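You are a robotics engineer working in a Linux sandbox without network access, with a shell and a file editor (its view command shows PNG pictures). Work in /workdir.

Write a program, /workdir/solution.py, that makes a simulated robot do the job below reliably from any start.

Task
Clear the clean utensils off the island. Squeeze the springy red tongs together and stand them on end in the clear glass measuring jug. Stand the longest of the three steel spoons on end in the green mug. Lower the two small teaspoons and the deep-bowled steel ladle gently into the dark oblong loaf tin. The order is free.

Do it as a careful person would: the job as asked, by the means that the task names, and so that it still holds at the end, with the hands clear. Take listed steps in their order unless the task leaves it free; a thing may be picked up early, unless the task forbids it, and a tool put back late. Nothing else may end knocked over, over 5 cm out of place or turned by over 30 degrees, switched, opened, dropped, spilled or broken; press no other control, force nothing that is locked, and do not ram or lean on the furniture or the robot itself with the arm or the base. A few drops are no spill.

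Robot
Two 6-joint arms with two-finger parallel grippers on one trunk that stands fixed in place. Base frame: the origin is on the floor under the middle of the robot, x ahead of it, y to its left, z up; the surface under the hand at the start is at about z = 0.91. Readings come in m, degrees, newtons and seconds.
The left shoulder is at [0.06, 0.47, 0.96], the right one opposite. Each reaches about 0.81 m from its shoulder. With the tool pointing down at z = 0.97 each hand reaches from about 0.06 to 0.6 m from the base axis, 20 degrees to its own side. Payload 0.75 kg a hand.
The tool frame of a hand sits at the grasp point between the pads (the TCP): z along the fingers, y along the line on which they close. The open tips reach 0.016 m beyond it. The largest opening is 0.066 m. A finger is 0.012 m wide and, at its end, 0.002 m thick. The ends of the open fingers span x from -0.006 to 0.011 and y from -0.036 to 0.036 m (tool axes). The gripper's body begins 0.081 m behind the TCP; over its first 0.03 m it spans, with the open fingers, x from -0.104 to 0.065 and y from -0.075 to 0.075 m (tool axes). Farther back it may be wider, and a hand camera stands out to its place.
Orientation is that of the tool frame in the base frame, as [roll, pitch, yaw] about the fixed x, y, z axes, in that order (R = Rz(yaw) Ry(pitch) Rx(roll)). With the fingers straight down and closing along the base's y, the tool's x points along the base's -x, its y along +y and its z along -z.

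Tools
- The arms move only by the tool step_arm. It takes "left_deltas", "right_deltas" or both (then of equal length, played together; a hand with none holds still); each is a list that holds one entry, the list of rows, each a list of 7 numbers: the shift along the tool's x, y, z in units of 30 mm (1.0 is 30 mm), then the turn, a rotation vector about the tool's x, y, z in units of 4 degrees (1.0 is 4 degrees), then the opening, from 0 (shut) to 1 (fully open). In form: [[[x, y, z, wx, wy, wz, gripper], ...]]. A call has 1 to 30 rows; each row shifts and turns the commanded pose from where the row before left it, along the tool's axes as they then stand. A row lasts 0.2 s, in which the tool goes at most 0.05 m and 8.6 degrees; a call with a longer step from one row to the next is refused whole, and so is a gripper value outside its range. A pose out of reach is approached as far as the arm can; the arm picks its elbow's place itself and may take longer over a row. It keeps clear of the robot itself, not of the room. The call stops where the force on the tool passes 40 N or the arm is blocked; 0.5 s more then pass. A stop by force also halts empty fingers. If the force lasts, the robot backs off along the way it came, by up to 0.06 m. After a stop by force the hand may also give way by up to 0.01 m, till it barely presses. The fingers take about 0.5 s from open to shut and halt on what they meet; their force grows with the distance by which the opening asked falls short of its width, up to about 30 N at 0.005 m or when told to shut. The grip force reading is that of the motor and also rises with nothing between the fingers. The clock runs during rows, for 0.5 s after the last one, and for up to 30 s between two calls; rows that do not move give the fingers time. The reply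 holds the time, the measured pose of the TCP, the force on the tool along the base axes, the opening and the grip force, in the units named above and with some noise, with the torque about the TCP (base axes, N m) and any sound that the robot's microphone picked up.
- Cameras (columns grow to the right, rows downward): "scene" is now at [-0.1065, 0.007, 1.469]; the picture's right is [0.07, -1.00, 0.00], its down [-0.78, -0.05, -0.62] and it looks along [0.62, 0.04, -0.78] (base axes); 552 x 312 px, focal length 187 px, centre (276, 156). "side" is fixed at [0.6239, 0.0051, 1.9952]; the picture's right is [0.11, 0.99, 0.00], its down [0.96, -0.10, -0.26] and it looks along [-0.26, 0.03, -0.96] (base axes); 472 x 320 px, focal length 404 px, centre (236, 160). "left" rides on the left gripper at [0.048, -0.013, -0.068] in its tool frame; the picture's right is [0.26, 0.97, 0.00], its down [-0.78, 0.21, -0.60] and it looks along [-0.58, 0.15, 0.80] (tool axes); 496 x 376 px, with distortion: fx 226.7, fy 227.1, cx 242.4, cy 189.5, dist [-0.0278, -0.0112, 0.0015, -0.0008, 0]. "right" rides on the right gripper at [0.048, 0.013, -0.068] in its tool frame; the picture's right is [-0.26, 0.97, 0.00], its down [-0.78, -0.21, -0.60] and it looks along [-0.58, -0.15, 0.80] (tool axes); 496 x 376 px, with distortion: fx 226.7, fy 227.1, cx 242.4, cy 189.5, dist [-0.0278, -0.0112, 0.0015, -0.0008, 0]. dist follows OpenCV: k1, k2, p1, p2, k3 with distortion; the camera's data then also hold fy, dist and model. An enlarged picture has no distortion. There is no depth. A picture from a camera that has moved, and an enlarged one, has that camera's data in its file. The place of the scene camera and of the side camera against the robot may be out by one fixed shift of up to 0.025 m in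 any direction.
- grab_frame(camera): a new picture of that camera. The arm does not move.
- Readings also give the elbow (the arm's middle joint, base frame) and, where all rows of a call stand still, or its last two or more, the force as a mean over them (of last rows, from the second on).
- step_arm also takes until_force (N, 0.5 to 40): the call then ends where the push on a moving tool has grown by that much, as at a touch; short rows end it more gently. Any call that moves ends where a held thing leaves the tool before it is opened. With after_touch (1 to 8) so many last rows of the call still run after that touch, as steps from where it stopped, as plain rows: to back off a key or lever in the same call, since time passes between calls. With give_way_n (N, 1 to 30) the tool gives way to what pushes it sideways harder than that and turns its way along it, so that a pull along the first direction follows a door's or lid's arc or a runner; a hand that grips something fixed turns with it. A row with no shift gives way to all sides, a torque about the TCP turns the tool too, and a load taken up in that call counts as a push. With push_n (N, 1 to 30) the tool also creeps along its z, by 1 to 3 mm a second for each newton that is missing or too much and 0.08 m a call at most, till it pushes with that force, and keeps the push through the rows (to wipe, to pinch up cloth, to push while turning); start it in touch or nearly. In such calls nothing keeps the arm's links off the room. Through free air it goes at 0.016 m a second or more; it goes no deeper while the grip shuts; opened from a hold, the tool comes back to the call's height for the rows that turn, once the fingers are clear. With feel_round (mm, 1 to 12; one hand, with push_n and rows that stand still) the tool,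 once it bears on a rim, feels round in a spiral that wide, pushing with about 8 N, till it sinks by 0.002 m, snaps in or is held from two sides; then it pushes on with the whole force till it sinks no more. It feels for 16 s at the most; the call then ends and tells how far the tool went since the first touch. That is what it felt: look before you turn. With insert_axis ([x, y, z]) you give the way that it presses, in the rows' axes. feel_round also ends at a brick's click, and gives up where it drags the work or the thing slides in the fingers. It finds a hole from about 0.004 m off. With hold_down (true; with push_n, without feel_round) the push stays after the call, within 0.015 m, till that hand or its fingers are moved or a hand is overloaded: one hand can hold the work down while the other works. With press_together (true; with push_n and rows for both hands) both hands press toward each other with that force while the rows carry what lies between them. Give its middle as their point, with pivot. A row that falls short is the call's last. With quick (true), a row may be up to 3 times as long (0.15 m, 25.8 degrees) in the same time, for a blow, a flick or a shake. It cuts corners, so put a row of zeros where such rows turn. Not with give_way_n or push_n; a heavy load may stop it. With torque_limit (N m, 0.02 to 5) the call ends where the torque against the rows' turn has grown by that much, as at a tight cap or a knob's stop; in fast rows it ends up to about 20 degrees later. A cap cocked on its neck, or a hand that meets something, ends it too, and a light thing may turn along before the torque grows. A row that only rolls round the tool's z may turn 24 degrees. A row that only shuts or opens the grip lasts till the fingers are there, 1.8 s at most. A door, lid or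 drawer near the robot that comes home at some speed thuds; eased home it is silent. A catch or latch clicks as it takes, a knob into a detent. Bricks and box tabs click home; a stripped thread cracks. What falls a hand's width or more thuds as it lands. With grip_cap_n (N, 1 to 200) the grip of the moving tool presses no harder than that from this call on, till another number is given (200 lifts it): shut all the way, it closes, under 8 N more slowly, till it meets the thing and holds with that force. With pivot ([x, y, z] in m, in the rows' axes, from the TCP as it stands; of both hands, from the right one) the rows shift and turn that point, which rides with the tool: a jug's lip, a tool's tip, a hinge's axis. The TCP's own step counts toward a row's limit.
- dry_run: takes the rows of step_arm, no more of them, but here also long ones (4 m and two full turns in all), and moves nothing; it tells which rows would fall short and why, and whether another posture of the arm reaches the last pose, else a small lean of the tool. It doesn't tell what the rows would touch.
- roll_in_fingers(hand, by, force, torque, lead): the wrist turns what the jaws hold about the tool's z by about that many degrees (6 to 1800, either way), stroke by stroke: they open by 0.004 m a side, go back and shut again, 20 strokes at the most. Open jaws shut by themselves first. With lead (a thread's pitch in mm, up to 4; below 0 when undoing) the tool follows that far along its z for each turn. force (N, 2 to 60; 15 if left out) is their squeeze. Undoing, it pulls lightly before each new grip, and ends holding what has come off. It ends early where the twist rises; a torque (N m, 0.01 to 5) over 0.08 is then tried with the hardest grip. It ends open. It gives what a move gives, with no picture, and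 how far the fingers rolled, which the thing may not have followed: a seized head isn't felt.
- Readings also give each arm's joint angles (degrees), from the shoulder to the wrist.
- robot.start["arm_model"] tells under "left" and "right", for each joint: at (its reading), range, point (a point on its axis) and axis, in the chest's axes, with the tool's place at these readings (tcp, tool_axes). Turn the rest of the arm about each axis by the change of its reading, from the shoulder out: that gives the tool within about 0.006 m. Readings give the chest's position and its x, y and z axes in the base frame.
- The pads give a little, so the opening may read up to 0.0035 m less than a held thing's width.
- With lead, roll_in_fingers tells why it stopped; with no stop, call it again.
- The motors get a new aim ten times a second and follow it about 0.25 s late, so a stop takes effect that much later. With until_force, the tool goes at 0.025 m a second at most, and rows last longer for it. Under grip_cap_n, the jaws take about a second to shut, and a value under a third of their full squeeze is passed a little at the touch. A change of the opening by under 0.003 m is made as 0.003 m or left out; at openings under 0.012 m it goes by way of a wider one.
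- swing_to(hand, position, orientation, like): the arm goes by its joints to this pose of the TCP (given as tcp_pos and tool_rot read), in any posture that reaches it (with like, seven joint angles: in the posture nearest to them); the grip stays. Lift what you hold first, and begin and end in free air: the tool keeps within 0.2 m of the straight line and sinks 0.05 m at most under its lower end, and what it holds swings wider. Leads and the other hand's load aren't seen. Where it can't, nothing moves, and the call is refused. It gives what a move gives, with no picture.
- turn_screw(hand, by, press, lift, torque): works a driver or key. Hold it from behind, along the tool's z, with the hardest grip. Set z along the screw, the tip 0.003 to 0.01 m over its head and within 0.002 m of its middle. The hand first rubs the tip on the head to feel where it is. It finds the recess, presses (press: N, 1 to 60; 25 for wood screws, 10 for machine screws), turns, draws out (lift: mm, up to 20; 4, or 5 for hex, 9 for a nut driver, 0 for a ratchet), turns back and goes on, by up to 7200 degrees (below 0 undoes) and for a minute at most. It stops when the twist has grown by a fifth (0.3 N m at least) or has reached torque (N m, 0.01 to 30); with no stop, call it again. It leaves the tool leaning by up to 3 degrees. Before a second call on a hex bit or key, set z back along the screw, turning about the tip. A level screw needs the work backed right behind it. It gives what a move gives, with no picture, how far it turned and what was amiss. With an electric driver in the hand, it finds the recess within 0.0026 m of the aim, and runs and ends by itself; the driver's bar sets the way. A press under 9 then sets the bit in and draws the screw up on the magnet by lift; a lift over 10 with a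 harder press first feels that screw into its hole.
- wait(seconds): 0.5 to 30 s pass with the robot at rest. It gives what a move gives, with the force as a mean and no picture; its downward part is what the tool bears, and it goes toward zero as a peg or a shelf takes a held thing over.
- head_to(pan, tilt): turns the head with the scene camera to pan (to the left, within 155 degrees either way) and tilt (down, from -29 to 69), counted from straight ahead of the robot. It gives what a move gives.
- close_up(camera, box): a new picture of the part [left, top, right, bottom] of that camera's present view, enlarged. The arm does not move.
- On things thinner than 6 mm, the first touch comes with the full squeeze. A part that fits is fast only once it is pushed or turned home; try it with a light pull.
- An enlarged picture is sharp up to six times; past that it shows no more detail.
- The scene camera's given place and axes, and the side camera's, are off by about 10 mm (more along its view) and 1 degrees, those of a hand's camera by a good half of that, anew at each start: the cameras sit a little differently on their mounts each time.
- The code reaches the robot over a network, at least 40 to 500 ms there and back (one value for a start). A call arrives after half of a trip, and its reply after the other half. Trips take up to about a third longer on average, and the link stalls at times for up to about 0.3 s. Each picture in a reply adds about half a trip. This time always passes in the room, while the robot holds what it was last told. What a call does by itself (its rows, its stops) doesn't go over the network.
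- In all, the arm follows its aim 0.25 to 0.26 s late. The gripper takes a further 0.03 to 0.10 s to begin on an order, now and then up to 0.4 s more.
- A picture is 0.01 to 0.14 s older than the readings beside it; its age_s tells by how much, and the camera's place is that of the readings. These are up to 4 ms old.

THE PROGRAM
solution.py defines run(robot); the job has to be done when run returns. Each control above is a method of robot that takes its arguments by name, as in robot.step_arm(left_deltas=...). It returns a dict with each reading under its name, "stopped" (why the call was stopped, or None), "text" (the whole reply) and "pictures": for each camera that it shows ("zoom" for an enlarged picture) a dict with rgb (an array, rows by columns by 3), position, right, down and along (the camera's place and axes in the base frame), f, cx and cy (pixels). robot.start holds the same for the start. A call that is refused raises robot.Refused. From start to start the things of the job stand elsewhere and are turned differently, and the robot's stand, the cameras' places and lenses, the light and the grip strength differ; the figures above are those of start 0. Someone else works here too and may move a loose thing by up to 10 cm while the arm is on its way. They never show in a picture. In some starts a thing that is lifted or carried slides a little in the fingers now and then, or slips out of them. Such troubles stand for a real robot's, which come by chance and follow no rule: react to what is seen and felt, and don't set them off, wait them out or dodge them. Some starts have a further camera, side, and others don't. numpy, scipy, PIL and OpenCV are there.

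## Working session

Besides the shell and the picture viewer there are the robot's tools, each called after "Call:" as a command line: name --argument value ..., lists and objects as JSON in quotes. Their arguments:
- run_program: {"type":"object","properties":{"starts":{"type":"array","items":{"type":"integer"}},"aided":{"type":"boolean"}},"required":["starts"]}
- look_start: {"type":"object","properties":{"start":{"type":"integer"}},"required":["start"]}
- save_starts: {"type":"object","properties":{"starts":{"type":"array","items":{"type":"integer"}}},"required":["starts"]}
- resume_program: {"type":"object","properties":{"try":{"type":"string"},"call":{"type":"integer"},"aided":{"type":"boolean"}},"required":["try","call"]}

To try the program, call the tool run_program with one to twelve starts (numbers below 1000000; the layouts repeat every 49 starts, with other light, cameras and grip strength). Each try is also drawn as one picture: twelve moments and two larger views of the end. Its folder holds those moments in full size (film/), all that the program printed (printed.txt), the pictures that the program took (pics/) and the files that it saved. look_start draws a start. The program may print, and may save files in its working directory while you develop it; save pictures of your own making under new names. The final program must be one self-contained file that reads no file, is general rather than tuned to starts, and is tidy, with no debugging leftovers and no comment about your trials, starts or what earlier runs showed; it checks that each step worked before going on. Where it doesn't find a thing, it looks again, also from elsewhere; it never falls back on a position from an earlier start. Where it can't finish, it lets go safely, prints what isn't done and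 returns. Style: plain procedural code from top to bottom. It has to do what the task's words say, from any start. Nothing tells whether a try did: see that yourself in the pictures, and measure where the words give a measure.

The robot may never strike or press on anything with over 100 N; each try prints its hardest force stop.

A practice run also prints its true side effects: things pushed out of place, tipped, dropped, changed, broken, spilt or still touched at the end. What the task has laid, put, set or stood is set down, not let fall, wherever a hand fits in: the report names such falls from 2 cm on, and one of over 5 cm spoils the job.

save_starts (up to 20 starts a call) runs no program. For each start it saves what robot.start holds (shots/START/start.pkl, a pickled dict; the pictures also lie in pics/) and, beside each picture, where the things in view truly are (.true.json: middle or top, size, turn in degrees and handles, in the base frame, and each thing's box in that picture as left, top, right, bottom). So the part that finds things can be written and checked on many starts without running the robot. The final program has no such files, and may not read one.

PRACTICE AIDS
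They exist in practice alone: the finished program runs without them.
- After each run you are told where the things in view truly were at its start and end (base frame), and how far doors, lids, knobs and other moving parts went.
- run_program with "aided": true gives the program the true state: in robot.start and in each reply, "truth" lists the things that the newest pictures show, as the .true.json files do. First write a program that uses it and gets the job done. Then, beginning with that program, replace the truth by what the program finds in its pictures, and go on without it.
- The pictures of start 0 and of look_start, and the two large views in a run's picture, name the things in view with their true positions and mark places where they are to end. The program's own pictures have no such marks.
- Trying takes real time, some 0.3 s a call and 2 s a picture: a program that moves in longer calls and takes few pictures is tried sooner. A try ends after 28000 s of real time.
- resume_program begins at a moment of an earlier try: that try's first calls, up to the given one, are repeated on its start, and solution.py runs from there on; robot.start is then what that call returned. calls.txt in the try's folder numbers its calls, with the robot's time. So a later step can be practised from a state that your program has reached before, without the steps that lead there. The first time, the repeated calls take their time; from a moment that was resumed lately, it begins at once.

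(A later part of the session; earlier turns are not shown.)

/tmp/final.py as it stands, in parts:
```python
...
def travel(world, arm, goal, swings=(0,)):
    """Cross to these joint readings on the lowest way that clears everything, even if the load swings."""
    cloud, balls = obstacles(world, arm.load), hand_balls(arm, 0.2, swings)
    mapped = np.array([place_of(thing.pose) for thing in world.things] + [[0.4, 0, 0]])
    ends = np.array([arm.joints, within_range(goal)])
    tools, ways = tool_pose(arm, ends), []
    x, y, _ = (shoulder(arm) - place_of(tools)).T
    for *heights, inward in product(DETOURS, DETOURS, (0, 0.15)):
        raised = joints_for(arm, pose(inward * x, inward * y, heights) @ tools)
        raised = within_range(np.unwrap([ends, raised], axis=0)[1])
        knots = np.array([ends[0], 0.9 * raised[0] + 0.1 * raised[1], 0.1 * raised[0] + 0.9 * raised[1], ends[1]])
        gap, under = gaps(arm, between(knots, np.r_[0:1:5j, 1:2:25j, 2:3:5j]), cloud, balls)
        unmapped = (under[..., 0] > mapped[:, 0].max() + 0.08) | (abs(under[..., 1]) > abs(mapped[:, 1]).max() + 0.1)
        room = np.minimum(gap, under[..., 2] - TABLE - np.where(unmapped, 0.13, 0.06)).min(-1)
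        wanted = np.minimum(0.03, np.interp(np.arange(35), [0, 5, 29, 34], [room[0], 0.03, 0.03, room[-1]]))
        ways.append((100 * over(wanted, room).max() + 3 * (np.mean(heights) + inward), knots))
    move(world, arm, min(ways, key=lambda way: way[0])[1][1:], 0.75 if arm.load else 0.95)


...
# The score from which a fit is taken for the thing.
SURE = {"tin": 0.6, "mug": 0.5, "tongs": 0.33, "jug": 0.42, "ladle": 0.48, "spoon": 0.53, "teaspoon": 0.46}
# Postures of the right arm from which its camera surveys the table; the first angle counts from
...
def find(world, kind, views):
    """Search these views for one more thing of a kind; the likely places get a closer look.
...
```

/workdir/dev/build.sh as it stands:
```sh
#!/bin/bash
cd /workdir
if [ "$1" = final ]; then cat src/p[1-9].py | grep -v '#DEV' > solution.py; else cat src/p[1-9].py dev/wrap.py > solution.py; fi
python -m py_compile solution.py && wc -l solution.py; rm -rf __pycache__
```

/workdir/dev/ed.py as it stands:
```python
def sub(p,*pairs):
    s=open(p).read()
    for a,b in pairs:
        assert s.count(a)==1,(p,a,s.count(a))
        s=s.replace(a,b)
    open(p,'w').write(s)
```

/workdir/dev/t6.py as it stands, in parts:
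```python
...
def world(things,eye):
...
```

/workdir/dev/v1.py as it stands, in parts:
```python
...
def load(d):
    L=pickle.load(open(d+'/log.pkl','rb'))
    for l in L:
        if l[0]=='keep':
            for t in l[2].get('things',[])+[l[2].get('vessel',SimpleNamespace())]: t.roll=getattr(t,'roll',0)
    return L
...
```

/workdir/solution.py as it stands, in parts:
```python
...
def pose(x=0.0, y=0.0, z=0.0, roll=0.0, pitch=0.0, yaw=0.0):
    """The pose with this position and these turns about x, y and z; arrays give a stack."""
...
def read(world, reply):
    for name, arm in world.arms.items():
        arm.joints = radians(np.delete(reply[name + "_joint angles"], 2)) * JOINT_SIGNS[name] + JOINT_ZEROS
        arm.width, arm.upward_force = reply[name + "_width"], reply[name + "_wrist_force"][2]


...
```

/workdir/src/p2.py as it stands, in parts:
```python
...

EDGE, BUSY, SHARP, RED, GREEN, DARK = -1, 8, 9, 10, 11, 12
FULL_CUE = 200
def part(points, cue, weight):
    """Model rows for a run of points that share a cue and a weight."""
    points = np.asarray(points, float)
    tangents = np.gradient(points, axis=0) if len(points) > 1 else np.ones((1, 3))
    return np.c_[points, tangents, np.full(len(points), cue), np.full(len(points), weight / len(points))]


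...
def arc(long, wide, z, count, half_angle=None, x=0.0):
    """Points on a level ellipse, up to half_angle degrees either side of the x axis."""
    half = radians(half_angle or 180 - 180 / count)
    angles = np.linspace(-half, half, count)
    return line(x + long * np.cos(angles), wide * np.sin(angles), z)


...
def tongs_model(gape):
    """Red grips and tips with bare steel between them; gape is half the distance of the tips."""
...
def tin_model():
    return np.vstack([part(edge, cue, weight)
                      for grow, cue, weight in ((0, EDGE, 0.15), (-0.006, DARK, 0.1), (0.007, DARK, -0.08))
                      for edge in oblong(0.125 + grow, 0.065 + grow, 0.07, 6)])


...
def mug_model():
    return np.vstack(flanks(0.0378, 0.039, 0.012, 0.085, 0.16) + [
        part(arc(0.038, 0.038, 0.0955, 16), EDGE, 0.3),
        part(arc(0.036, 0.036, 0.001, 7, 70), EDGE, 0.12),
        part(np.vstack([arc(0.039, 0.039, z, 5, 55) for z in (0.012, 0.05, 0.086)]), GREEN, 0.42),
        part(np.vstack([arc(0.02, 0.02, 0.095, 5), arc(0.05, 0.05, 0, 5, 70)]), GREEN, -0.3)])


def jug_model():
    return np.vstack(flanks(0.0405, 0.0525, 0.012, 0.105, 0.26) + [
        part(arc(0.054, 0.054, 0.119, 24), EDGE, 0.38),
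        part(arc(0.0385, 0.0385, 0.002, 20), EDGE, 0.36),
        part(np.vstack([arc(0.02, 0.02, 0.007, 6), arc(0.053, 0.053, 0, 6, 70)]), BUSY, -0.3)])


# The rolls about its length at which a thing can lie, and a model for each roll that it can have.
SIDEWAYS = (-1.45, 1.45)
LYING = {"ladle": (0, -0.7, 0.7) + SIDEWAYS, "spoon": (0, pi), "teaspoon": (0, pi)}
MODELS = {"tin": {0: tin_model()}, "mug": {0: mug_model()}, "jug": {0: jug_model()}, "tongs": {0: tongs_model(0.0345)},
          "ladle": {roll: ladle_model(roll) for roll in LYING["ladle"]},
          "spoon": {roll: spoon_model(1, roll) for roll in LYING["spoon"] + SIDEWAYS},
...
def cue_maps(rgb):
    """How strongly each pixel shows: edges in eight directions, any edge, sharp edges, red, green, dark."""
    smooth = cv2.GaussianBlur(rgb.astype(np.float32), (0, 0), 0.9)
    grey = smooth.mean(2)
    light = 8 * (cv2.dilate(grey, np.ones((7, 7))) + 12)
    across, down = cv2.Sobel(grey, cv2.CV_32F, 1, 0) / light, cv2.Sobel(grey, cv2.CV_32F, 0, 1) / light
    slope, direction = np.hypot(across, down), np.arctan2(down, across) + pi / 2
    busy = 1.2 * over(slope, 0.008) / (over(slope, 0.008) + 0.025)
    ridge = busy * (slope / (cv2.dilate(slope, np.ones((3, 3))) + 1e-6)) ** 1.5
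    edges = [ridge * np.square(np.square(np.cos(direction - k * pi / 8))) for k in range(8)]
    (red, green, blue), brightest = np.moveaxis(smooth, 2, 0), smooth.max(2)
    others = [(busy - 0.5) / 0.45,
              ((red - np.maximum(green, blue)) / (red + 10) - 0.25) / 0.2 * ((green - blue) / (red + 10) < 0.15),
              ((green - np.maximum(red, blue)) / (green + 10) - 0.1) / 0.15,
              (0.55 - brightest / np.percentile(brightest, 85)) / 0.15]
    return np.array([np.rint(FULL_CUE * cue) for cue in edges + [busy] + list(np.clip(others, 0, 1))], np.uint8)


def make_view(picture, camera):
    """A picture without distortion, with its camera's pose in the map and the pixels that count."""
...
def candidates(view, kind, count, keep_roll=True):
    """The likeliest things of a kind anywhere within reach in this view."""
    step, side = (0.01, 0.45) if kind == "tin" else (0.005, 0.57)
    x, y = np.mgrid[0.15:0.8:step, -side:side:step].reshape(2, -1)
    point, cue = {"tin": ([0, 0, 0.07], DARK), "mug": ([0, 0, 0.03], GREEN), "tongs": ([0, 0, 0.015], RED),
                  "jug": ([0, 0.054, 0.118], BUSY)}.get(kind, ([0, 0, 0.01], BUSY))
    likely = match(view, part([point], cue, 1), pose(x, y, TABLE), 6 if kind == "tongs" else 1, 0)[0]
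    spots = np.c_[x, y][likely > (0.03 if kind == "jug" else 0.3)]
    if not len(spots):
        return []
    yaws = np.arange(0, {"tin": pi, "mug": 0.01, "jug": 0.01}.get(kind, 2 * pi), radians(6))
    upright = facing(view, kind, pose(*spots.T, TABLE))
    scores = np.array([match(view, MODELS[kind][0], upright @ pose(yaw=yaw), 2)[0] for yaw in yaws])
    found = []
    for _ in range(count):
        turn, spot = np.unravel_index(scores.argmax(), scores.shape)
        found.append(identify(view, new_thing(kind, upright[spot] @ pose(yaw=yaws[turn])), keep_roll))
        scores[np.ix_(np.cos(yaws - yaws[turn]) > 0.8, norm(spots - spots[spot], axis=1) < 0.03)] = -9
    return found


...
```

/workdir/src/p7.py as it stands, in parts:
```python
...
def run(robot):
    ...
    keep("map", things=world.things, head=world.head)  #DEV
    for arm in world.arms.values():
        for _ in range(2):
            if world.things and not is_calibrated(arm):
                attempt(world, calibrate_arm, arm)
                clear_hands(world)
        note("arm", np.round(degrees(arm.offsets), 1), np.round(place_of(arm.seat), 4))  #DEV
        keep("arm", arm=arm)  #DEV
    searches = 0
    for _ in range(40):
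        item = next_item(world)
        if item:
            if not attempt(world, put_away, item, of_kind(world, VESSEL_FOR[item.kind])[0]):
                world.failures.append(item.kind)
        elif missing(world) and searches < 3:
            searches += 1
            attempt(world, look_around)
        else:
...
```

View /tmp/m.png

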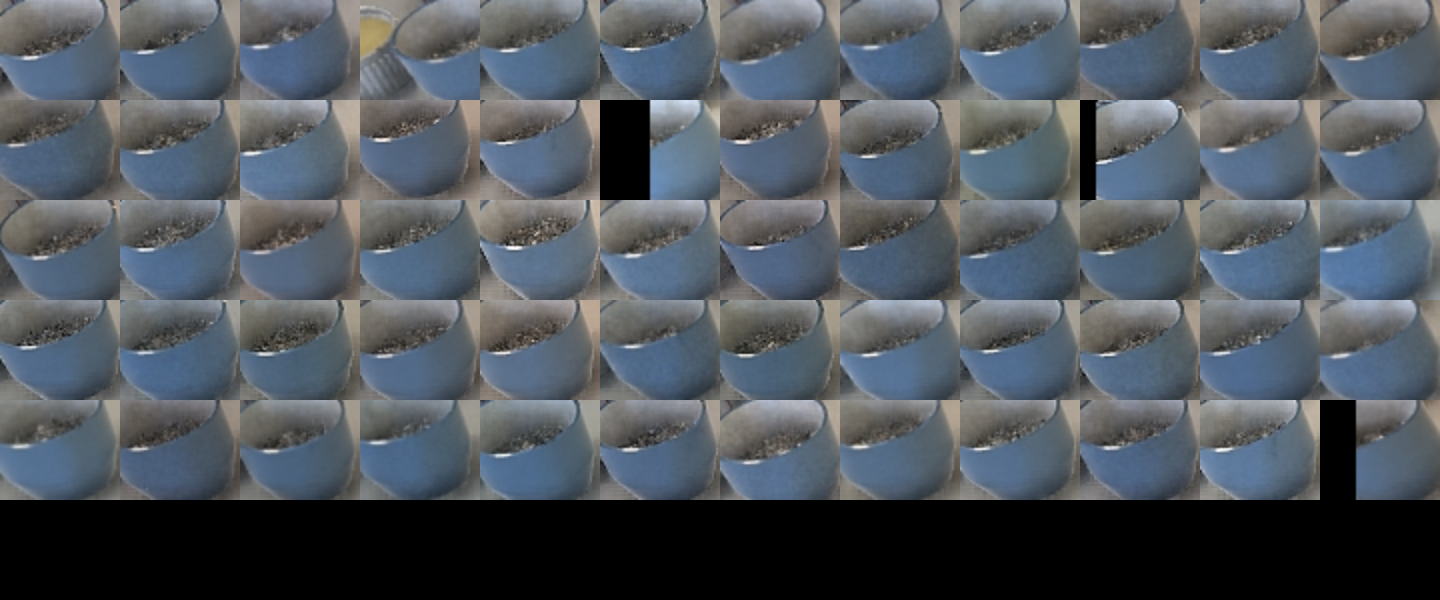

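```bash
cd /workdir && export OMP_NUM_THREADS=1 && cp -r src old/src028 && python - <<'E'
exec(open('dev/ed.py').read())
sub('src/p2.py',('EDGE, BUSY, SHARP, RED, GREEN, DARK = -1, 8, 9, 10, 11, 12','EDGE, BUSY, SHARP, RED, GREEN, BLUE, DARK = -1, 8, 9, 10, 11, 12, 13'),
('''# The rolls about its length''','''def bowl_model():
    """The blue sugar bowl is no part of the job, but it stands close enough to be in the fingers' way."""
    return np.vstack([part(arc(0.047, 0.047, 0.072, 36), EDGE, 0.45),
                      part(np.vstack([arc(0.035, 0.035, 0.012, 7, 70), arc(0.046, 0.046, 0.06, 9, 70)]), BLUE, 0.55),
                      part(np.vstack([arc(0.025, 0.025, 0.072, 5), arc(0.05, 0.05, 0, 7, 90)]), BLUE, -0.5)])


# The rolls about its length'''),
('''MODELS = {"tin": {0: tin_model()}, "mug": {0: mug_model()}, "jug": {0: jug_model()}, "tongs": {0: tongs_model(0.0345)},
          "ladle": {roll''','''MODELS = {"tin": {0: tin_model()}, "mug": {0: mug_model()}, "jug": {0: jug_model()}, "bowl": {0: bowl_model()},
          "tongs": {0: tongs_model(0.0345)}, "ladle": {roll'''),
('sharp edges, red, green, dark."""','sharp edges, red, green, blue, dark."""'),
('''    others = [(busy - 0.5) / 0.45,''','''    tint = (blue - red) / (blue + red + 20)
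    others = [(busy - 0.5) / 0.45,'''),
('''              (0.55 - brightest''','''              (tint - np.median(tint) - 0.07) / 0.07,
              (0.55 - brightest'''),
('''    step, side = (0.01, 0.45) if kind == "tin" else (0.005, 0.57)''','''    step, side = {"tin": (0.01, 0.45), "bowl": (0.01, 0.7)}.get(kind, (0.005, 0.57))'''),
('''                  "jug": ([0, 0.054, 0.118], BUSY)}.get(kind, ([0, 0, 0.01], BUSY))''','''                  "jug": ([0, 0.054, 0.118], BUSY), "bowl": ([0, 0, 0], BLUE)}.get(kind, ([0, 0, 0.01], BUSY))'''))
E
dev/build.sh; cat > dev/bw.py <<'E'
import pickle,numpy as np,importlib.util
spec=importlib.util.spec_from_file_location('S','/workdir/solution.py'); S=importlib.util.module_from_spec(spec); spec.loader.exec_module(S)
out=[]
for n,p,h,b in pickle.load(open('/tmp/bowl.pkl','rb')):
    g=sorted([c for q in p for c in S.candidates(S.make_view(q,h),'bowl',2)],key=lambda c:-c.score)
    far=[c.score for c in g if np.linalg.norm(c.pose[:2,3]-b[:2])>0.05]
    out.append('%s y%.2f %.2f %s/%.2f'%(n[9:],b[1],g[0].score,np.round((g[0].pose[:2,3]-b[:2])*1000).astype(int),max(far,default=0)) if g else n+' none')
for i in range(0,len(out),4): print(' | '.join(out[i:i+4]))
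E
python dev/bw.py
```

```text
1533 solution.py
71 y0.45 0.80 [-2 -3]/0.25 | 72 y0.50 0.81 [-2  3]/0.20 | 74 y0.50 0.82 [ 7 11]/0.20 | 75 y0.50 0.62 [ -2 -40]/0.24
77 y0.46 0.83 [3 1]/0.20 | 79 y0.37 0.81 [-1 -3]/0.28 | 75 y0.51 0.81 [-7 -3]/0.25 | 80 y0.49 0.81 [1 0]/0.22
81 y0.43 0.81 [ 2 -1]/0.25 | 83 y0.47 0.84 [10 12]/0.25 | 84 y0.45 0.82 [0 3]/0.29 | 85 y0.44 0.77 [ -7 -10]/0.25
83 y0.47 0.84 [10 12]/0.26 | 84 y0.45 0.83 [1 4]/0.29 | 86 y0.51 0.83 [-1 13]/0.00 | 87 y0.41 0.84 [15 13]/0.27
88 y0.51 0.85 [12  8]/0.21 | 89 y0.66 0.64 [-8 -4]/0.00 | 87 y0.41 0.83 [13 11]/0.26 | 91 y0.41 0.82 [-7  0]/0.25
93 y0.47 0.84 [0 9]/0.17 | 94 y0.65 0.76 [-13  -3]/0.19 | 95 y0.48 0.81 [3 3]/0.19 | 96 y0.48 0.80 [-3 -5]/0.24
100 y0.40 0.77 [-2 -8]/0.24 | 101 y0.40 0.83 [7 6]/0.30 | 102 y0.44 0.83 [4 7]/0.22 | 103 y0.50 0.84 [1 3]/0.25
104 y0.33 0.82 [9 0]/0.34 | 97 y0.44 0.79 [-2 -4]/0.24 | 105 y0.45 0.79 [-1 -7]/0.00 | 106 y0.56 0.85 [5 8]/0.19
107 y0.55 0.84 [-5  2]/0.00 | 108 y0.46 0.82 [1 4]/0.05 | 109 y0.45 0.82 [-1 -3]/0.30 | 110 y0.50 0.83 [ 5 12]/0.24
117 y0.44 0.83 [9 4]/0.27 | 118 y0.41 0.80 [3 6]/0.31 | 119 y0.35 0.84 [-3  3]/0.26 | 120 y0.45 0.82 [0 5]/0.28
133 y0.43 0.86 [2 8]/0.30 | 144 y0.48 0.80 [ 4 -1]/0.25 | 119 y0.35 0.83 [1 6]/0.29 | 121 y0.51 0.81 [-4 -4]/0.21
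122 y0.47 0.84 [0 0]/0.15 | 123 y0.49 0.82 [-7 -3]/0.19 | 124 y0.51 0.82 [0 2]/0.20 | 125 y0.60 0.80 [-7  0]/0.23
126 y0.44 0.84 [9 8]/0.24 | 127 y0.47 0.85 [4 8]/0.24 | 128 y0.40 0.81 [3 3]/0.25 | 129 y0.50 0.83 [11 13]/0.24
130 y0.45 0.84 [-2  6]/0.19 | 131 y0.41 0.83 [1 1]/0.18 | 132 y0.44 0.79 [-11  -6]/0.22 | 134 y0.47 0.84 [8 8]/0.22
135 y0.52 0.82 [5 6]/0.20 | 136 y0.40 0.81 [4 1]/0.27 | 137 y0.50 0.84 [1 4]/0.00 | 138 y0.65 0.67 [-3  5]/0.12
```

```bash
cd /workdir && export OMP_NUM_THREADS=1 && python - <<'E'
exec(open('dev/ed.py').read())
sub('src/p6.py',('''"spoon": 0.53, "teaspoon": 0.46}''','''"spoon": 0.53, "teaspoon": 0.46,
        "bowl": 0.5}'''))
sub('src/p5.py',('''for thing in world.things] + [[0.4, 0, 0]])''','''for thing in world.things if thing.kind != "bowl"] + [[0.4, 0, 0]])'''))
sub('src/p7.py',('''    searches = 0
''','''    find(world, "bowl", world.views)
    searches = 0
'''))
E
dev/build.sh; cat src/p[1-9].py | grep -v '#DEV' > /tmp/final.py; python dev/lint.py | tail -n +2; awk 'length>120' /tmp/final.py
```

```text
1535 solution.py
undefined set()
```

Call:
run_program --starts '[136,121,139,140,141,142]' --aided true

```text
start 136: the program ran to its end; ended at 348 s after 231 calls; force stops 0; side effects: none; picture: runs/029_start136/film.png
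truly, at the start (base frame, m): tongs middle [0.455, -0.235, 0.925], turned 90.0 degrees; measuring jug top [0.63, -0.13, 0.917], turned -90.0 degrees; spoon middle [0.449, 0.19, 0.919], turned 93.0 degrees; mug top [0.666, 0.064, 0.917], turned 173.0 degrees; teaspoon middle [0.558, 0.224, 0.917], turned 144.0 degrees; loaf tin middle [0.325, -0.102, 0.945], turned -88.0 degrees; teaspoon middle [0.313, 0.228, 0.917], turned -76.0 degrees; sauce ladle middle [0.553, -0.3, 0.94], turned -97.0 degrees; torch gas knob middle [0.575, 0.645, 1.058], turned to 0.0 degrees (shut 0.0, open 90.0); torch igniter middle [0.564, 0.675, 1.03], slid to -0.0 (shut 0.0, open 0.005); kitchen torch middle [0.584, 0.619, 0.98], turned -70.0 degrees; sugar bowl middle [0.595, 0.4, 0.946], turned -90.0 degrees; baked custard middle [0.61, 0.515, 0.934], turned -60.0 degrees; measuring jug middle [0.63, -0.107, 0.969], turned -90.0 degrees
truly, at the end (base frame, m): tongs middle [0.674, -0.134, 1.049], turned -171.0 degrees; measuring jug top [0.63, -0.13, 0.917], turned -90.0 degrees; spoon middle [0.681, 0.042, 0.993], turned 122.0 degrees; mug top [0.666, 0.064, 0.917], turned 174.0 degrees; teaspoon middle [0.311, -0.102, 0.921], turned 91.0 degrees; loaf tin middle [0.325, -0.104, 0.945], turned -88.0 degrees; teaspoon middle [0.355, -0.098, 0.921], turned -84.0 degrees; sauce ladle middle [0.321, -0.101, 0.941], turned -89.0 degrees; torch gas knob middle [0.575, 0.645, 1.058], turned to 0.0 degrees (shut 0.0, open 90.0); torch igniter middle [0.564, 0.675, 1.03], slid to -0.0 (shut 0.0, open 0.005); sugar bowl middle [0.595, 0.4, 0.946], turned -90.0 degrees; kitchen torch middle [0.584, 0.619, 0.98], turned -70.0 degrees; baked custard middle [0.61, 0.515, 0.934], turned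 -60.0 degrees
truly, parts that move: torch gas knob turns from 0 (shut) to 90 (open) degrees: 0 at the start, 0 to 0 on the way, 0 at the end; torch igniter slides from 0 (shut) to 5 (open) mm: -0 at the start, -0 to -0 on the way, -0 at the end; kitchen timer dial turns from 0 (shut) to 355 (open) degrees: 0 at the start, 0 to 0 on the way, 0 at the end

start 121: the program ran to its end; ended at 468 s after 292 calls; force stops 0; side effects: none; picture: runs/029_start121/film.png
truly, at the start (base frame, m): tongs middle [0.47, -0.14, 0.925], turned 94.0 degrees; measuring jug top [0.63, -0.03, 0.917], turned -90.0 degrees; spoon middle [0.521, 0.162, 0.919], turned 89.0 degrees; mug top [0.668, 0.162, 0.917], turned 4.0 degrees; teaspoon middle [0.545, 0.337, 0.917], turned -15.0 degrees; loaf tin middle [0.327, -0.043, 0.945], turned -96.0 degrees; teaspoon middle [0.35, 0.258, 0.917], turned 156.0 degrees; sauce ladle middle [0.581, -0.244, 0.94], turned -81.0 degrees; measuring jug middle [0.63, -0.007, 0.969], turned -90.0 degrees; mug middle [0.686, 0.163, 0.957], turned 4.0 degrees; split vanilla pod middle [0.655, 0.279, 0.912], turned -98.0 degrees
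truly, at the end (base frame, m): tongs middle [0.646, -0.022, 1.055], turned -118.0 degrees; measuring jug top [0.63, -0.03, 0.917], turned -90.0 degrees; spoon middle [0.685, 0.139, 0.993], turned 139.0 degrees; mug top [0.668, 0.162, 0.917], turned 4.0 degrees; teaspoon middle [0.363, -0.043, 0.921], turned -102.0 degrees; loaf tin middle [0.326, -0.044, 0.945], turned -96.0 degrees; teaspoon middle [0.309, -0.045, 0.921], turned -96.0 degrees; sauce ladle middle [0.32, -0.045, 0.933], turned -89.0 degrees; sugar bowl middle [0.595, 0.5, 0.946], turned -90.0 degrees; baked custard middle [0.61, 0.615, 0.934], turned -60.0 degrees
truly, parts that move: torch gas knob turns from 0 (shut) to 90 (open) degrees: 0 at the start, 0 to 0 on the way, 0 at the end; kitchen timer dial turns from 0 (shut) to 355 (open) degrees: 0 at the start, 0 to 0 on the way, 0 at the end
Setback: there is no sign of the ladle at the mapped place.

start 139: the program ran to its end; ended at 402 s after 252 calls; force stops 0; side effects: none; picture: runs/029_start139/film.png
truly, at the start (base frame, m): tongs middle [0.405, -0.101, 0.925], turned 89.0 degrees; measuring jug top [0.638, 0.091, 0.917], turned 7.0 degrees; spoon middle [0.39, 0.23, 0.919], turned -90.0 degrees; mug top [0.66, 0.265, 0.917], turned -99.0 degrees; teaspoon middle [0.505, 0.32, 0.917], turned 84.0 degrees; loaf tin middle [0.286, 0.034, 0.945], turned -88.0 degrees; teaspoon middle [0.308, 0.313, 0.917], turned 58.0 degrees; sauce ladle middle [0.556, -0.115, 0.94], turned 87.0 degrees; measuring jug middle [0.615, 0.088, 0.969], turned 7.0 degrees; split vanilla pod middle [0.605, 0.329, 0.912], turned -98.0 degrees; mug middle [0.657, 0.247, 0.957], turned -99.0 degrees
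truly, at the end (base frame, m): tongs middle [0.652, 0.048, 1.049], turned 122.0 degrees; measuring jug top [0.638, 0.091, 0.917], turned 7.0 degrees; spoon middle [0.687, 0.259, 0.993], turned 178.0 degrees; mug top [0.66, 0.265, 0.917], turned -99.0 degrees; teaspoon middle [0.264, 0.035, 0.922], turned 97.0 degrees; loaf tin middle [0.285, 0.033, 0.945], turned -89.0 degrees; teaspoon middle [0.31, 0.034, 0.923], turned 96.0 degrees; sauce ladle middle [0.286, 0.035, 0.944], turned 93.0 degrees; sugar bowl middle [0.545, 0.55, 0.946], turned -90.0 degrees
truly, parts that move: torch gas knob turns from 0 (shut) to 90 (open) degrees: 0 at the start, 0 to 0 on the way, 0 at the end; kitchen timer dial turns from 0 (shut) to 355 (open) degrees: 0 at the start, 0 to 0 on the way, 0 at the end

start 140: the program ran to its end; ended at 423 s after 252 calls; force stops 0; side effects: none; picture: runs/029_start140/film.png
truly, at the start (base frame, m): tongs middle [0.455, -0.235, 0.925], turned 90.0 degrees; measuring jug top [0.574, -0.076, 0.917], turned -88.0 degrees; spoon middle [0.409, 0.143, 0.919], turned 83.0 degrees; mug top [0.7, 0.082, 0.917], turned -65.0 degrees; teaspoon middle [0.569, 0.221, 0.917], turned 120.0 degrees; loaf tin middle [0.325, -0.131, 0.945], turned -92.0 degrees; teaspoon middle [0.309, 0.211, 0.917], turned 65.0 degrees; sauce ladle middle [0.582, -0.277, 0.94], turned 109.0 degrees; measuring jug middle [0.573, -0.053, 0.969], turned -88.0 degrees
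truly, at the end (base frame, m): tongs middle [0.618, -0.073, 1.049], turned -161.0 degrees; measuring jug top [0.574, -0.076, 0.917], turned -88.0 degrees; spoon middle [0.72, 0.064, 0.992], turned 139.0 degrees; mug top [0.7, 0.082, 0.917], turned -65.0 degrees; teaspoon middle [0.309, -0.105, 0.921], turned 92.0 degrees; loaf tin middle [0.324, -0.132, 0.945], turned -91.0 degrees; teaspoon middle [0.344, -0.12, 0.921], turned -90.0 degrees; sauce ladle middle [0.333, -0.132, 0.941], turned 80.0 degrees; torch gas knob middle [0.575, 0.645, 1.058], turned to 0.0 degrees (shut 0.0, open 90.0); sugar bowl middle [0.595, 0.4, 0.946], turned -90.0 degrees; kitchen torch middle [0.585, 0.619, 0.98], turned -70.0 degrees
truly, parts that move: torch gas knob turns from 0 (shut) to 90 (open) degrees: 0 at the start, 0 to 0 on the way, 0 at the end; kitchen timer dial turns from 0 (shut) to 355 (open) degrees: 0 at the start, 0 to 0 on the way, 0 at the end; torch igniter slides from 0 (shut) to 5 (open) mm: -0 at the start, -0 to -0 on the way, -0 at the end
Setback: there is no sign of the tongs at the mapped place.

start 141: the program ran to its end; ended at 483 s after 315 calls; force stops 0; side effects: none; picture: runs/029_start141/film.png
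truly, at the start (base frame, m): tongs middle [0.46, -0.08, 0.925], turned -89.0 degrees; measuring jug top [0.63, -0.03, 0.917], turned -90.0 degrees; spoon middle [0.455, 0.211, 0.919], turned 101.0 degrees; mug top [0.611, 0.212, 0.917], turned 16.0 degrees; teaspoon middle [0.513, 0.343, 0.917], turned 175.0 degrees; loaf tin middle [0.35, -0.03, 0.945], turned -90.0 degrees; teaspoon middle [0.332, 0.28, 0.917], turned 170.0 degrees; sauce ladle middle [0.529, -0.305, 0.94], turned 90.0 degrees; mug middle [0.628, 0.217, 0.957], turned 16.0 degrees
truly, at the end (base frame, m): tongs middle [0.653, -0.023, 1.053], turned -140.0 degrees; measuring jug top [0.63, -0.03, 0.917], turned -90.0 degrees; spoon middle [0.63, 0.193, 0.993], turned 142.0 degrees; mug top [0.611, 0.212, 0.917], turned 16.0 degrees; teaspoon middle [0.345, -0.022, 0.921], turned 91.0 degrees; loaf tin middle [0.351, -0.03, 0.945], turned -90.0 degrees; teaspoon middle [0.372, -0.03, 0.921], turned -86.0 degrees; sauce ladle middle [0.358, -0.025, 0.933], turned 101.0 degrees; sugar bowl middle [0.595, 0.5, 0.946], turned -90.0 degrees; baked custard middle [0.61, 0.615, 0.934], turned -60.0 degrees; kitchen torch middle [0.584, 0.719, 0.98], turned -70.0 degrees
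truly, parts that move: torch gas knob turns from 0 (shut) to 90 (open) degrees: 0 at the start, 0 to 0 on the way, 0 at the end; torch igniter slides from 0 (shut) to 5 (open) mm: -0 at the start, -0 to -0 on the way, -0 at the end; kitchen timer dial turns from 0 (shut) to 355 (open) degrees: 0 at the start, 0 to 0 on the way, 0 at the end
Setback: there is no sign of the teaspoon at the mapped place.
Setback: there is no sign of the teaspoon in the fingers.
Setback: the left arm was stopped in row 10 (left hand): the held thing left the tool; the commanded pose is now the measured one.
Setback: the right arm was stopped in row 8 (right hand): the held thing left the tool; the commanded pose is now the measured one.

start 142: the program ran to its end; ended at 423 s after 275 calls; force stops 0; side effects: none; picture: runs/029_start142/film.png
truly, at the start (base frame, m): tongs middle [0.405, -0.185, 0.925], turned 90.0 degrees; measuring jug top [0.589, -0.01, 0.917], turned -171.0 degrees; spoon middle [0.4, 0.119, 0.919], turned -91.0 degrees; mug top [0.64, 0.128, 0.917], turned 89.0 degrees; teaspoon middle [0.502, 0.279, 0.917], turned 116.0 degrees; loaf tin middle [0.3, -0.08, 0.945], turned -90.0 degrees; teaspoon middle [0.285, 0.261, 0.917], turned 76.0 degrees; sauce ladle middle [0.507, -0.277, 0.94], turned 113.0 degrees; measuring jug middle [0.612, -0.007, 0.969], turned -171.0 degrees; mug middle [0.64, 0.146, 0.957], turned 89.0 degrees; split vanilla pod middle [0.605, 0.229, 0.912], turned -98.0 degrees
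truly, at the end (base frame, m): tongs middle [0.633, -0.001, 1.049], turned -154.0 degrees; measuring jug top [0.589, -0.01, 0.917], turned -171.0 degrees; spoon middle [0.666, 0.12, 0.993], turned 170.0 degrees; mug top [0.64, 0.128, 0.917], turned 89.0 degrees; teaspoon middle [0.323, -0.083, 0.921], turned 88.0 degrees; loaf tin middle [0.3, -0.08, 0.945], turned -90.0 degrees; teaspoon middle [0.277, -0.081, 0.921], turned -91.0 degrees; sauce ladle middle [0.302, -0.082, 0.944], turned 91.0 degrees; sugar bowl middle [0.545, 0.45, 0.946], turned -90.0 degrees; torch gas knob middle [0.525, 0.695, 1.058], turned to 0.0 degrees (shut 0.0, open 90.0); baked custard middle [0.56, 0.565, 0.934], turned -60.0 degrees; kitchen torch middle [0.534, 0.669, 0.98], turned -70.0 degrees
truly, parts that move: torch gas knob turns from 0 (shut) to 90 (open) degrees: 0 at the start, 0 to 0 on the way, 0 at the end; torch igniter slides from 0 (shut) to 5 (open) mm: -0 at the start, -0 to -0 on the way, -0 at the end; kitchen timer dial turns from 0 (shut) to 355 (open) degrees: 0 at the start, 0 to 0 on the way, 0 at the end
Setback: there is no sign of the teaspoon at the mapped place.
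Setback: the left arm was stopped in row 6 (left hand): the held thing left the tool; the commanded pose is now the measured one.
```

```bash
cd /workdir && export OMP_NUM_THREADS=1 && python dev/au.py runs/029_*; grep -E "TROUBLE|Error|STOP|find bowl|shift" runs/029_*/notes.txt | cut -c6-190; grep -h "there bowl" runs/029_*/notes.txt | awk '{printf "%s/%s ", $4,$6}'
```

```text
029_start121 | falls tea 2 tea 1 lad 1 spo 10 ton -2 | 
029_start136 | falls tea 1 tea 0 lad 3 spo 16 ton 4 | 
029_start139 | falls tea 0 tea 1 lad 0 spo 6 ton 2 | 
029_start140 | falls tea 0 tea 0 lad 3 spo 18 ton 3 | 
029_start141 | falls tea 1 tea 2 lad 9 spo 7 ton 0 | 
029_start142 | falls tea 1 tea 1 lad 0 spo 8 ton 3 | 
029_start121/notes.txt:49 find bowl None [(0.8), (0.73), (0.73), (0.64)] [(0.77), (0.71)] (array([0.57 , 0.499, 0.91 ]), 0)
029_start121/notes.txt:132 TROUBLE there is no sign of the ladle at the mapped place
029_start121/notes.txt:138 shift ladle [ 0.614 -0.206  0.91 ] [ 0.574 -0.266  0.91 ] 16.6 ('right', 0, 0, array([-0.015, -0.072,  0.276,  0.006]))
029_start136/notes.txt:50 find bowl None [(0.79), (0.75), (0.75), (0.63)] [(0.8), (0.77)] (array([0.564, 0.398, 0.91 ]), 0)
029_start139/notes.txt:48 find bowl None [(0.79), (0.76), (0.75), (0.61)] [(0.81), (0.73)] (array([0.544, 0.534, 0.91 ]), 0)
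029_start139/notes.txt:196 shift tongs [ 0.427 -0.122  0.91 ] [0.457 0.018 0.91 ] 4.3 ('right', 0, 1, array([-0.006, -0.363, -0.099, -0.006]))
029_start140/notes.txt:48 find bowl None [(0.84), (0.78), (0.76), (0.68)] [(0.85)] (array([0.62 , 0.412, 0.91 ]), 0)
029_start140/notes.txt:210 TROUBLE there is no sign of the tongs at the mapped place
029_start141/notes.txt:49 find bowl None [(0.72), (0.71), (0.68), (0.56)] [(0.73), (0.68)] (array([0.576, 0.47 , 0.91 ]), 0)
029_start141/notes.txt:58 TROUBLE there is no sign of the teaspoon at the mapped place
029_start141/notes.txt:119 TROUBLE there is no sign of the teaspoon in the fingers
029_start141/notes.txt:121 STOP stopped in row 10 (left hand): the held thing left the tool; the commanded pose is now the measured one
029_start141/notes.txt:121 TROUBLE the left arm was stopped in row 10 (left hand): the held thing left the tool; the commanded pose is now the measured one
029_start141/notes.txt:181 STOP stopped in row 8 (right hand): the held thing left the tool; the commanded pose is now the measured one
029_start141/notes.txt:181 TROUBLE the right arm was stopped in row 8 (right hand): the held thing left the tool; the commanded pose is now the measured one
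029_start141/notes.txt:262 shift tongs [ 0.442 -0.096  0.91 ] [ 0.502 -0.136  0.91 ] 3.3 ('right', 1, 1, array([ 0.014,  0.298, -0.035, -0.004]))
029_start142/notes.txt:49 find bowl None [(0.82), (0.78), (0.75), (0.68)] [(0.86)] (array([0.57 , 0.463, 0.91 ]), 0)
029_start142/notes.txt:58 TROUBLE there is no sign of the teaspoon at the mapped place
029_start142/notes.txt:119 STOP stopped in row 6 (left hand): the held thing left the tool; the commanded pose is now the measured one
029_start142/notes.txt:119 TROUBLE the left arm was stopped in row 6 (left hand): the held thing left the tool; the commanded pose is now the measured one
0.81/0.0028 0.81/0.0027 0.8/0.0028 0.81/0.0029 0.81/0.0028 0.81/0.0028 0.81/0.0027 0.8/0.0026 0.79/0.0015 0.79/0.0012 0.79/0.0015 0.8/0.0012 0.81/0.0024 0.81/0.0024 0.81/0.0024 0.81/0.0024 0.81/0.0024 0.81/0.0024 0.84/0.0021 0.85/0.0021 0.84/0.0013 0.84/0.0007 0.84/0.0007 0.85/0.0017 0.76/0.0043 0.76/0.0043 0.76/0.0044 0.75/0.0039 0.76/0.0043 0.75/0.0031 0.75/0.0029 0.76/0.0034 0.75/0.0039 0.83/0.0013 0.82/0.0015 0.82/0.0014 0.82/0.0014 0.82/0.0014 0.82/0.0014 0.82/0.0015 
```

```bash
cd /workdir && export OMP_NUM_THREADS=1 && awk '$1>=100 && $1<=135' runs/029_start141/notes.txt | grep -v -E " (sighting|lower) |there (tin|mug|jug|tongs|ladle|spoon|bowl)" | cut -c1-150; python - <<'E'
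import pickle,numpy as np
L=[l for l in pickle.load(open('runs/029_start141/log.pkl','rb')) if l[0]!='keep']
for i in range(110,126):
    n,kw,r=L[i-1]
    s=[(t['centre'],t['yaw'],t['tilt']) for t in r.get('truth',[]) if t['name']=='teaspoon']
    print(i,n,s,r.get('left_tcp_pos'),r.get('left_width'),r.get('left_grip_force'))
E
```

```text
101 there teaspoon 0.49 1.0 0.0
101 plan teaspoon 2.2 0.3 ('left', 0, (-0.004), array([ 7.,  2., -0.]))
101 way None [0 0] 0 0.0
106 sidestep [0. 0. 0.] 0.0 0.0 0.035 0.035
106 way None [0 0] 0 0.0
108 look 0.01 teaspoon 0.62 0 [0.0032 0.0019 0.    ]
110 look 0.004 teaspoon 0.66 0 [-0.0053  0.0013  0.    ]
111 down [ 0.0011 -0.0005  0.0009]
112 down [-0.0009  0.0005 -0.0004]
115 touch -0.0001 [-0.0005  0.0002 -0.0021]
116 shut 0.0048 [0.0014 0.0033 0.0001]
116 sidestep [0. 0. 0.] 0.0041 0.0041 0.0103 0.0103
119 held teaspoon -1.45 0.0 0.62 0.09 [  35.   -3.   -1. -127.   -0.]
119 held teaspoon 1.45 0.0 0.44 0.09 [-37.   1.  -2.  50.   0.]
119 TROUBLE there is no sign of the teaspoon in the fingers
121 STOP stopped in row 10 (left hand): the held thing left the tool; the commanded pose is now the measured one
121 TROUBLE the left arm was stopped in row 10 (left hand): the held thing left the tool; the commanded pose is now the measured one
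123 way None [0 0] 0 0.0
124 way None [0 0] 0 0.0
128 find teaspoon None [(0.75), (0.65), (0.61), (0.38)] [(0.75)] (array([0.395, 0.302, 0.91 ]), 0)
128 plan teaspoon 1.9 0.1 ('left', 1, (-0.015), array([-4., -2., -0.]))
128 way None [0 0] 0 0.0
133 sidestep [0. 0. 0.] 0.0 0.0 0.035 0.035
133 way None [0 0] 0 0.0
135 look 0.01 teaspoon 0.61 0 [0.0025 0.0045 0.    ]
110 grab_frame [([0.338, -0.027, 0.921], 91.0, 18), ([0.358, 0.322, 0.917], 165.0, 13)] None None None
111 step_arm [([0.338, -0.027, 0.921], 91.0, 18), ([0.358, 0.322, 0.917], 165.0, 13)] [0.3631, 0.3232, 0.9593] 0.0331 0.2
112 step_arm [([0.338, -0.027, 0.921], 91.0, 18), ([0.358, 0.322, 0.917], 165.0, 13)] [0.3609, 0.3239, 0.9408] 0.0331 0.0
113 step_arm [([0.338, -0.027, 0.921], 91.0, 18), ([0.358, 0.322, 0.917], 165.0, 13)] [0.3611, 0.3239, 0.9343] 0.0331 0.1
114 step_arm [([0.338, -0.027, 0.921], 91.0, 18), ([0.358, 0.322, 0.917], 165.0, 13)] [0.3608, 0.3242, 0.9285] 0.0331 0.0
115 step_arm [([0.338, -0.027, 0.921], 91.0, 18), ([0.358, 0.322, 0.917], 165.0, 13)] [0.3613, 0.3238, 0.9265] 0.0331 0.4
116 step_arm [([0.338, -0.027, 0.921], 91.0, 18), ([0.359, 0.324, 0.917], 167.0, 3)] [0.3624, 0.3267, 0.9262] 0.0048 31.9
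117 step_arm [([0.338, -0.027, 0.921], 91.0, 18), ([0.386, 0.32, 1.003], 4.0, 96)] [0.362, 0.3272, 1.0355] 0.0 24.1
118 close_up [([0.338, -0.027, 0.921], 91.0, 18), ([0.386, 0.32, 1.003], 4.0, 96)] None None None
119 close_up [([0.338, -0.027, 0.921], 91.0, 18), ([0.386, 0.32, 1.003], 4.0, 96)] None None None
120 step_arm [([0.338, -0.027, 0.921], 91.0, 18), ([0.387, 0.32, 1.004], 3.0, 96)] [0.362, 0.327, 1.0365] 0.0 24.5
121 step_arm [([0.338, -0.027, 0.921], 91.0, 18), ([0.415, 0.312, 0.946], -6.0, 85)] [0.3621, 0.3256, 0.95] 0.0 23.9
122 step_arm [([0.338, -0.027, 0.921], 91.0, 18), ([0.406, 0.328, 0.917], -9.0, 18)] [0.3621, 0.3256, 0.95] 0.0139 0.2
123 step_arm [([0.338, -0.027, 0.921], 91.0, 18), ([0.406, 0.328, 0.917], -9.0, 18)] [0.3616, 0.3258, 1.0476] 0.0139 0.0
124 step_arm [([0.338, -0.027, 0.921], 91.0, 18), ([0.406, 0.328, 0.917], -9.0, 18)] [0.3268, 0.462, 1.2312] 0.066 0.2
125 step_arm [([0.338, -0.027, 0.921], 91.0, 18), ([0.406, 0.328, 0.917], -9.0, 18)] [0.3261, 0.4624, 1.2325] 0.066 0.1
```

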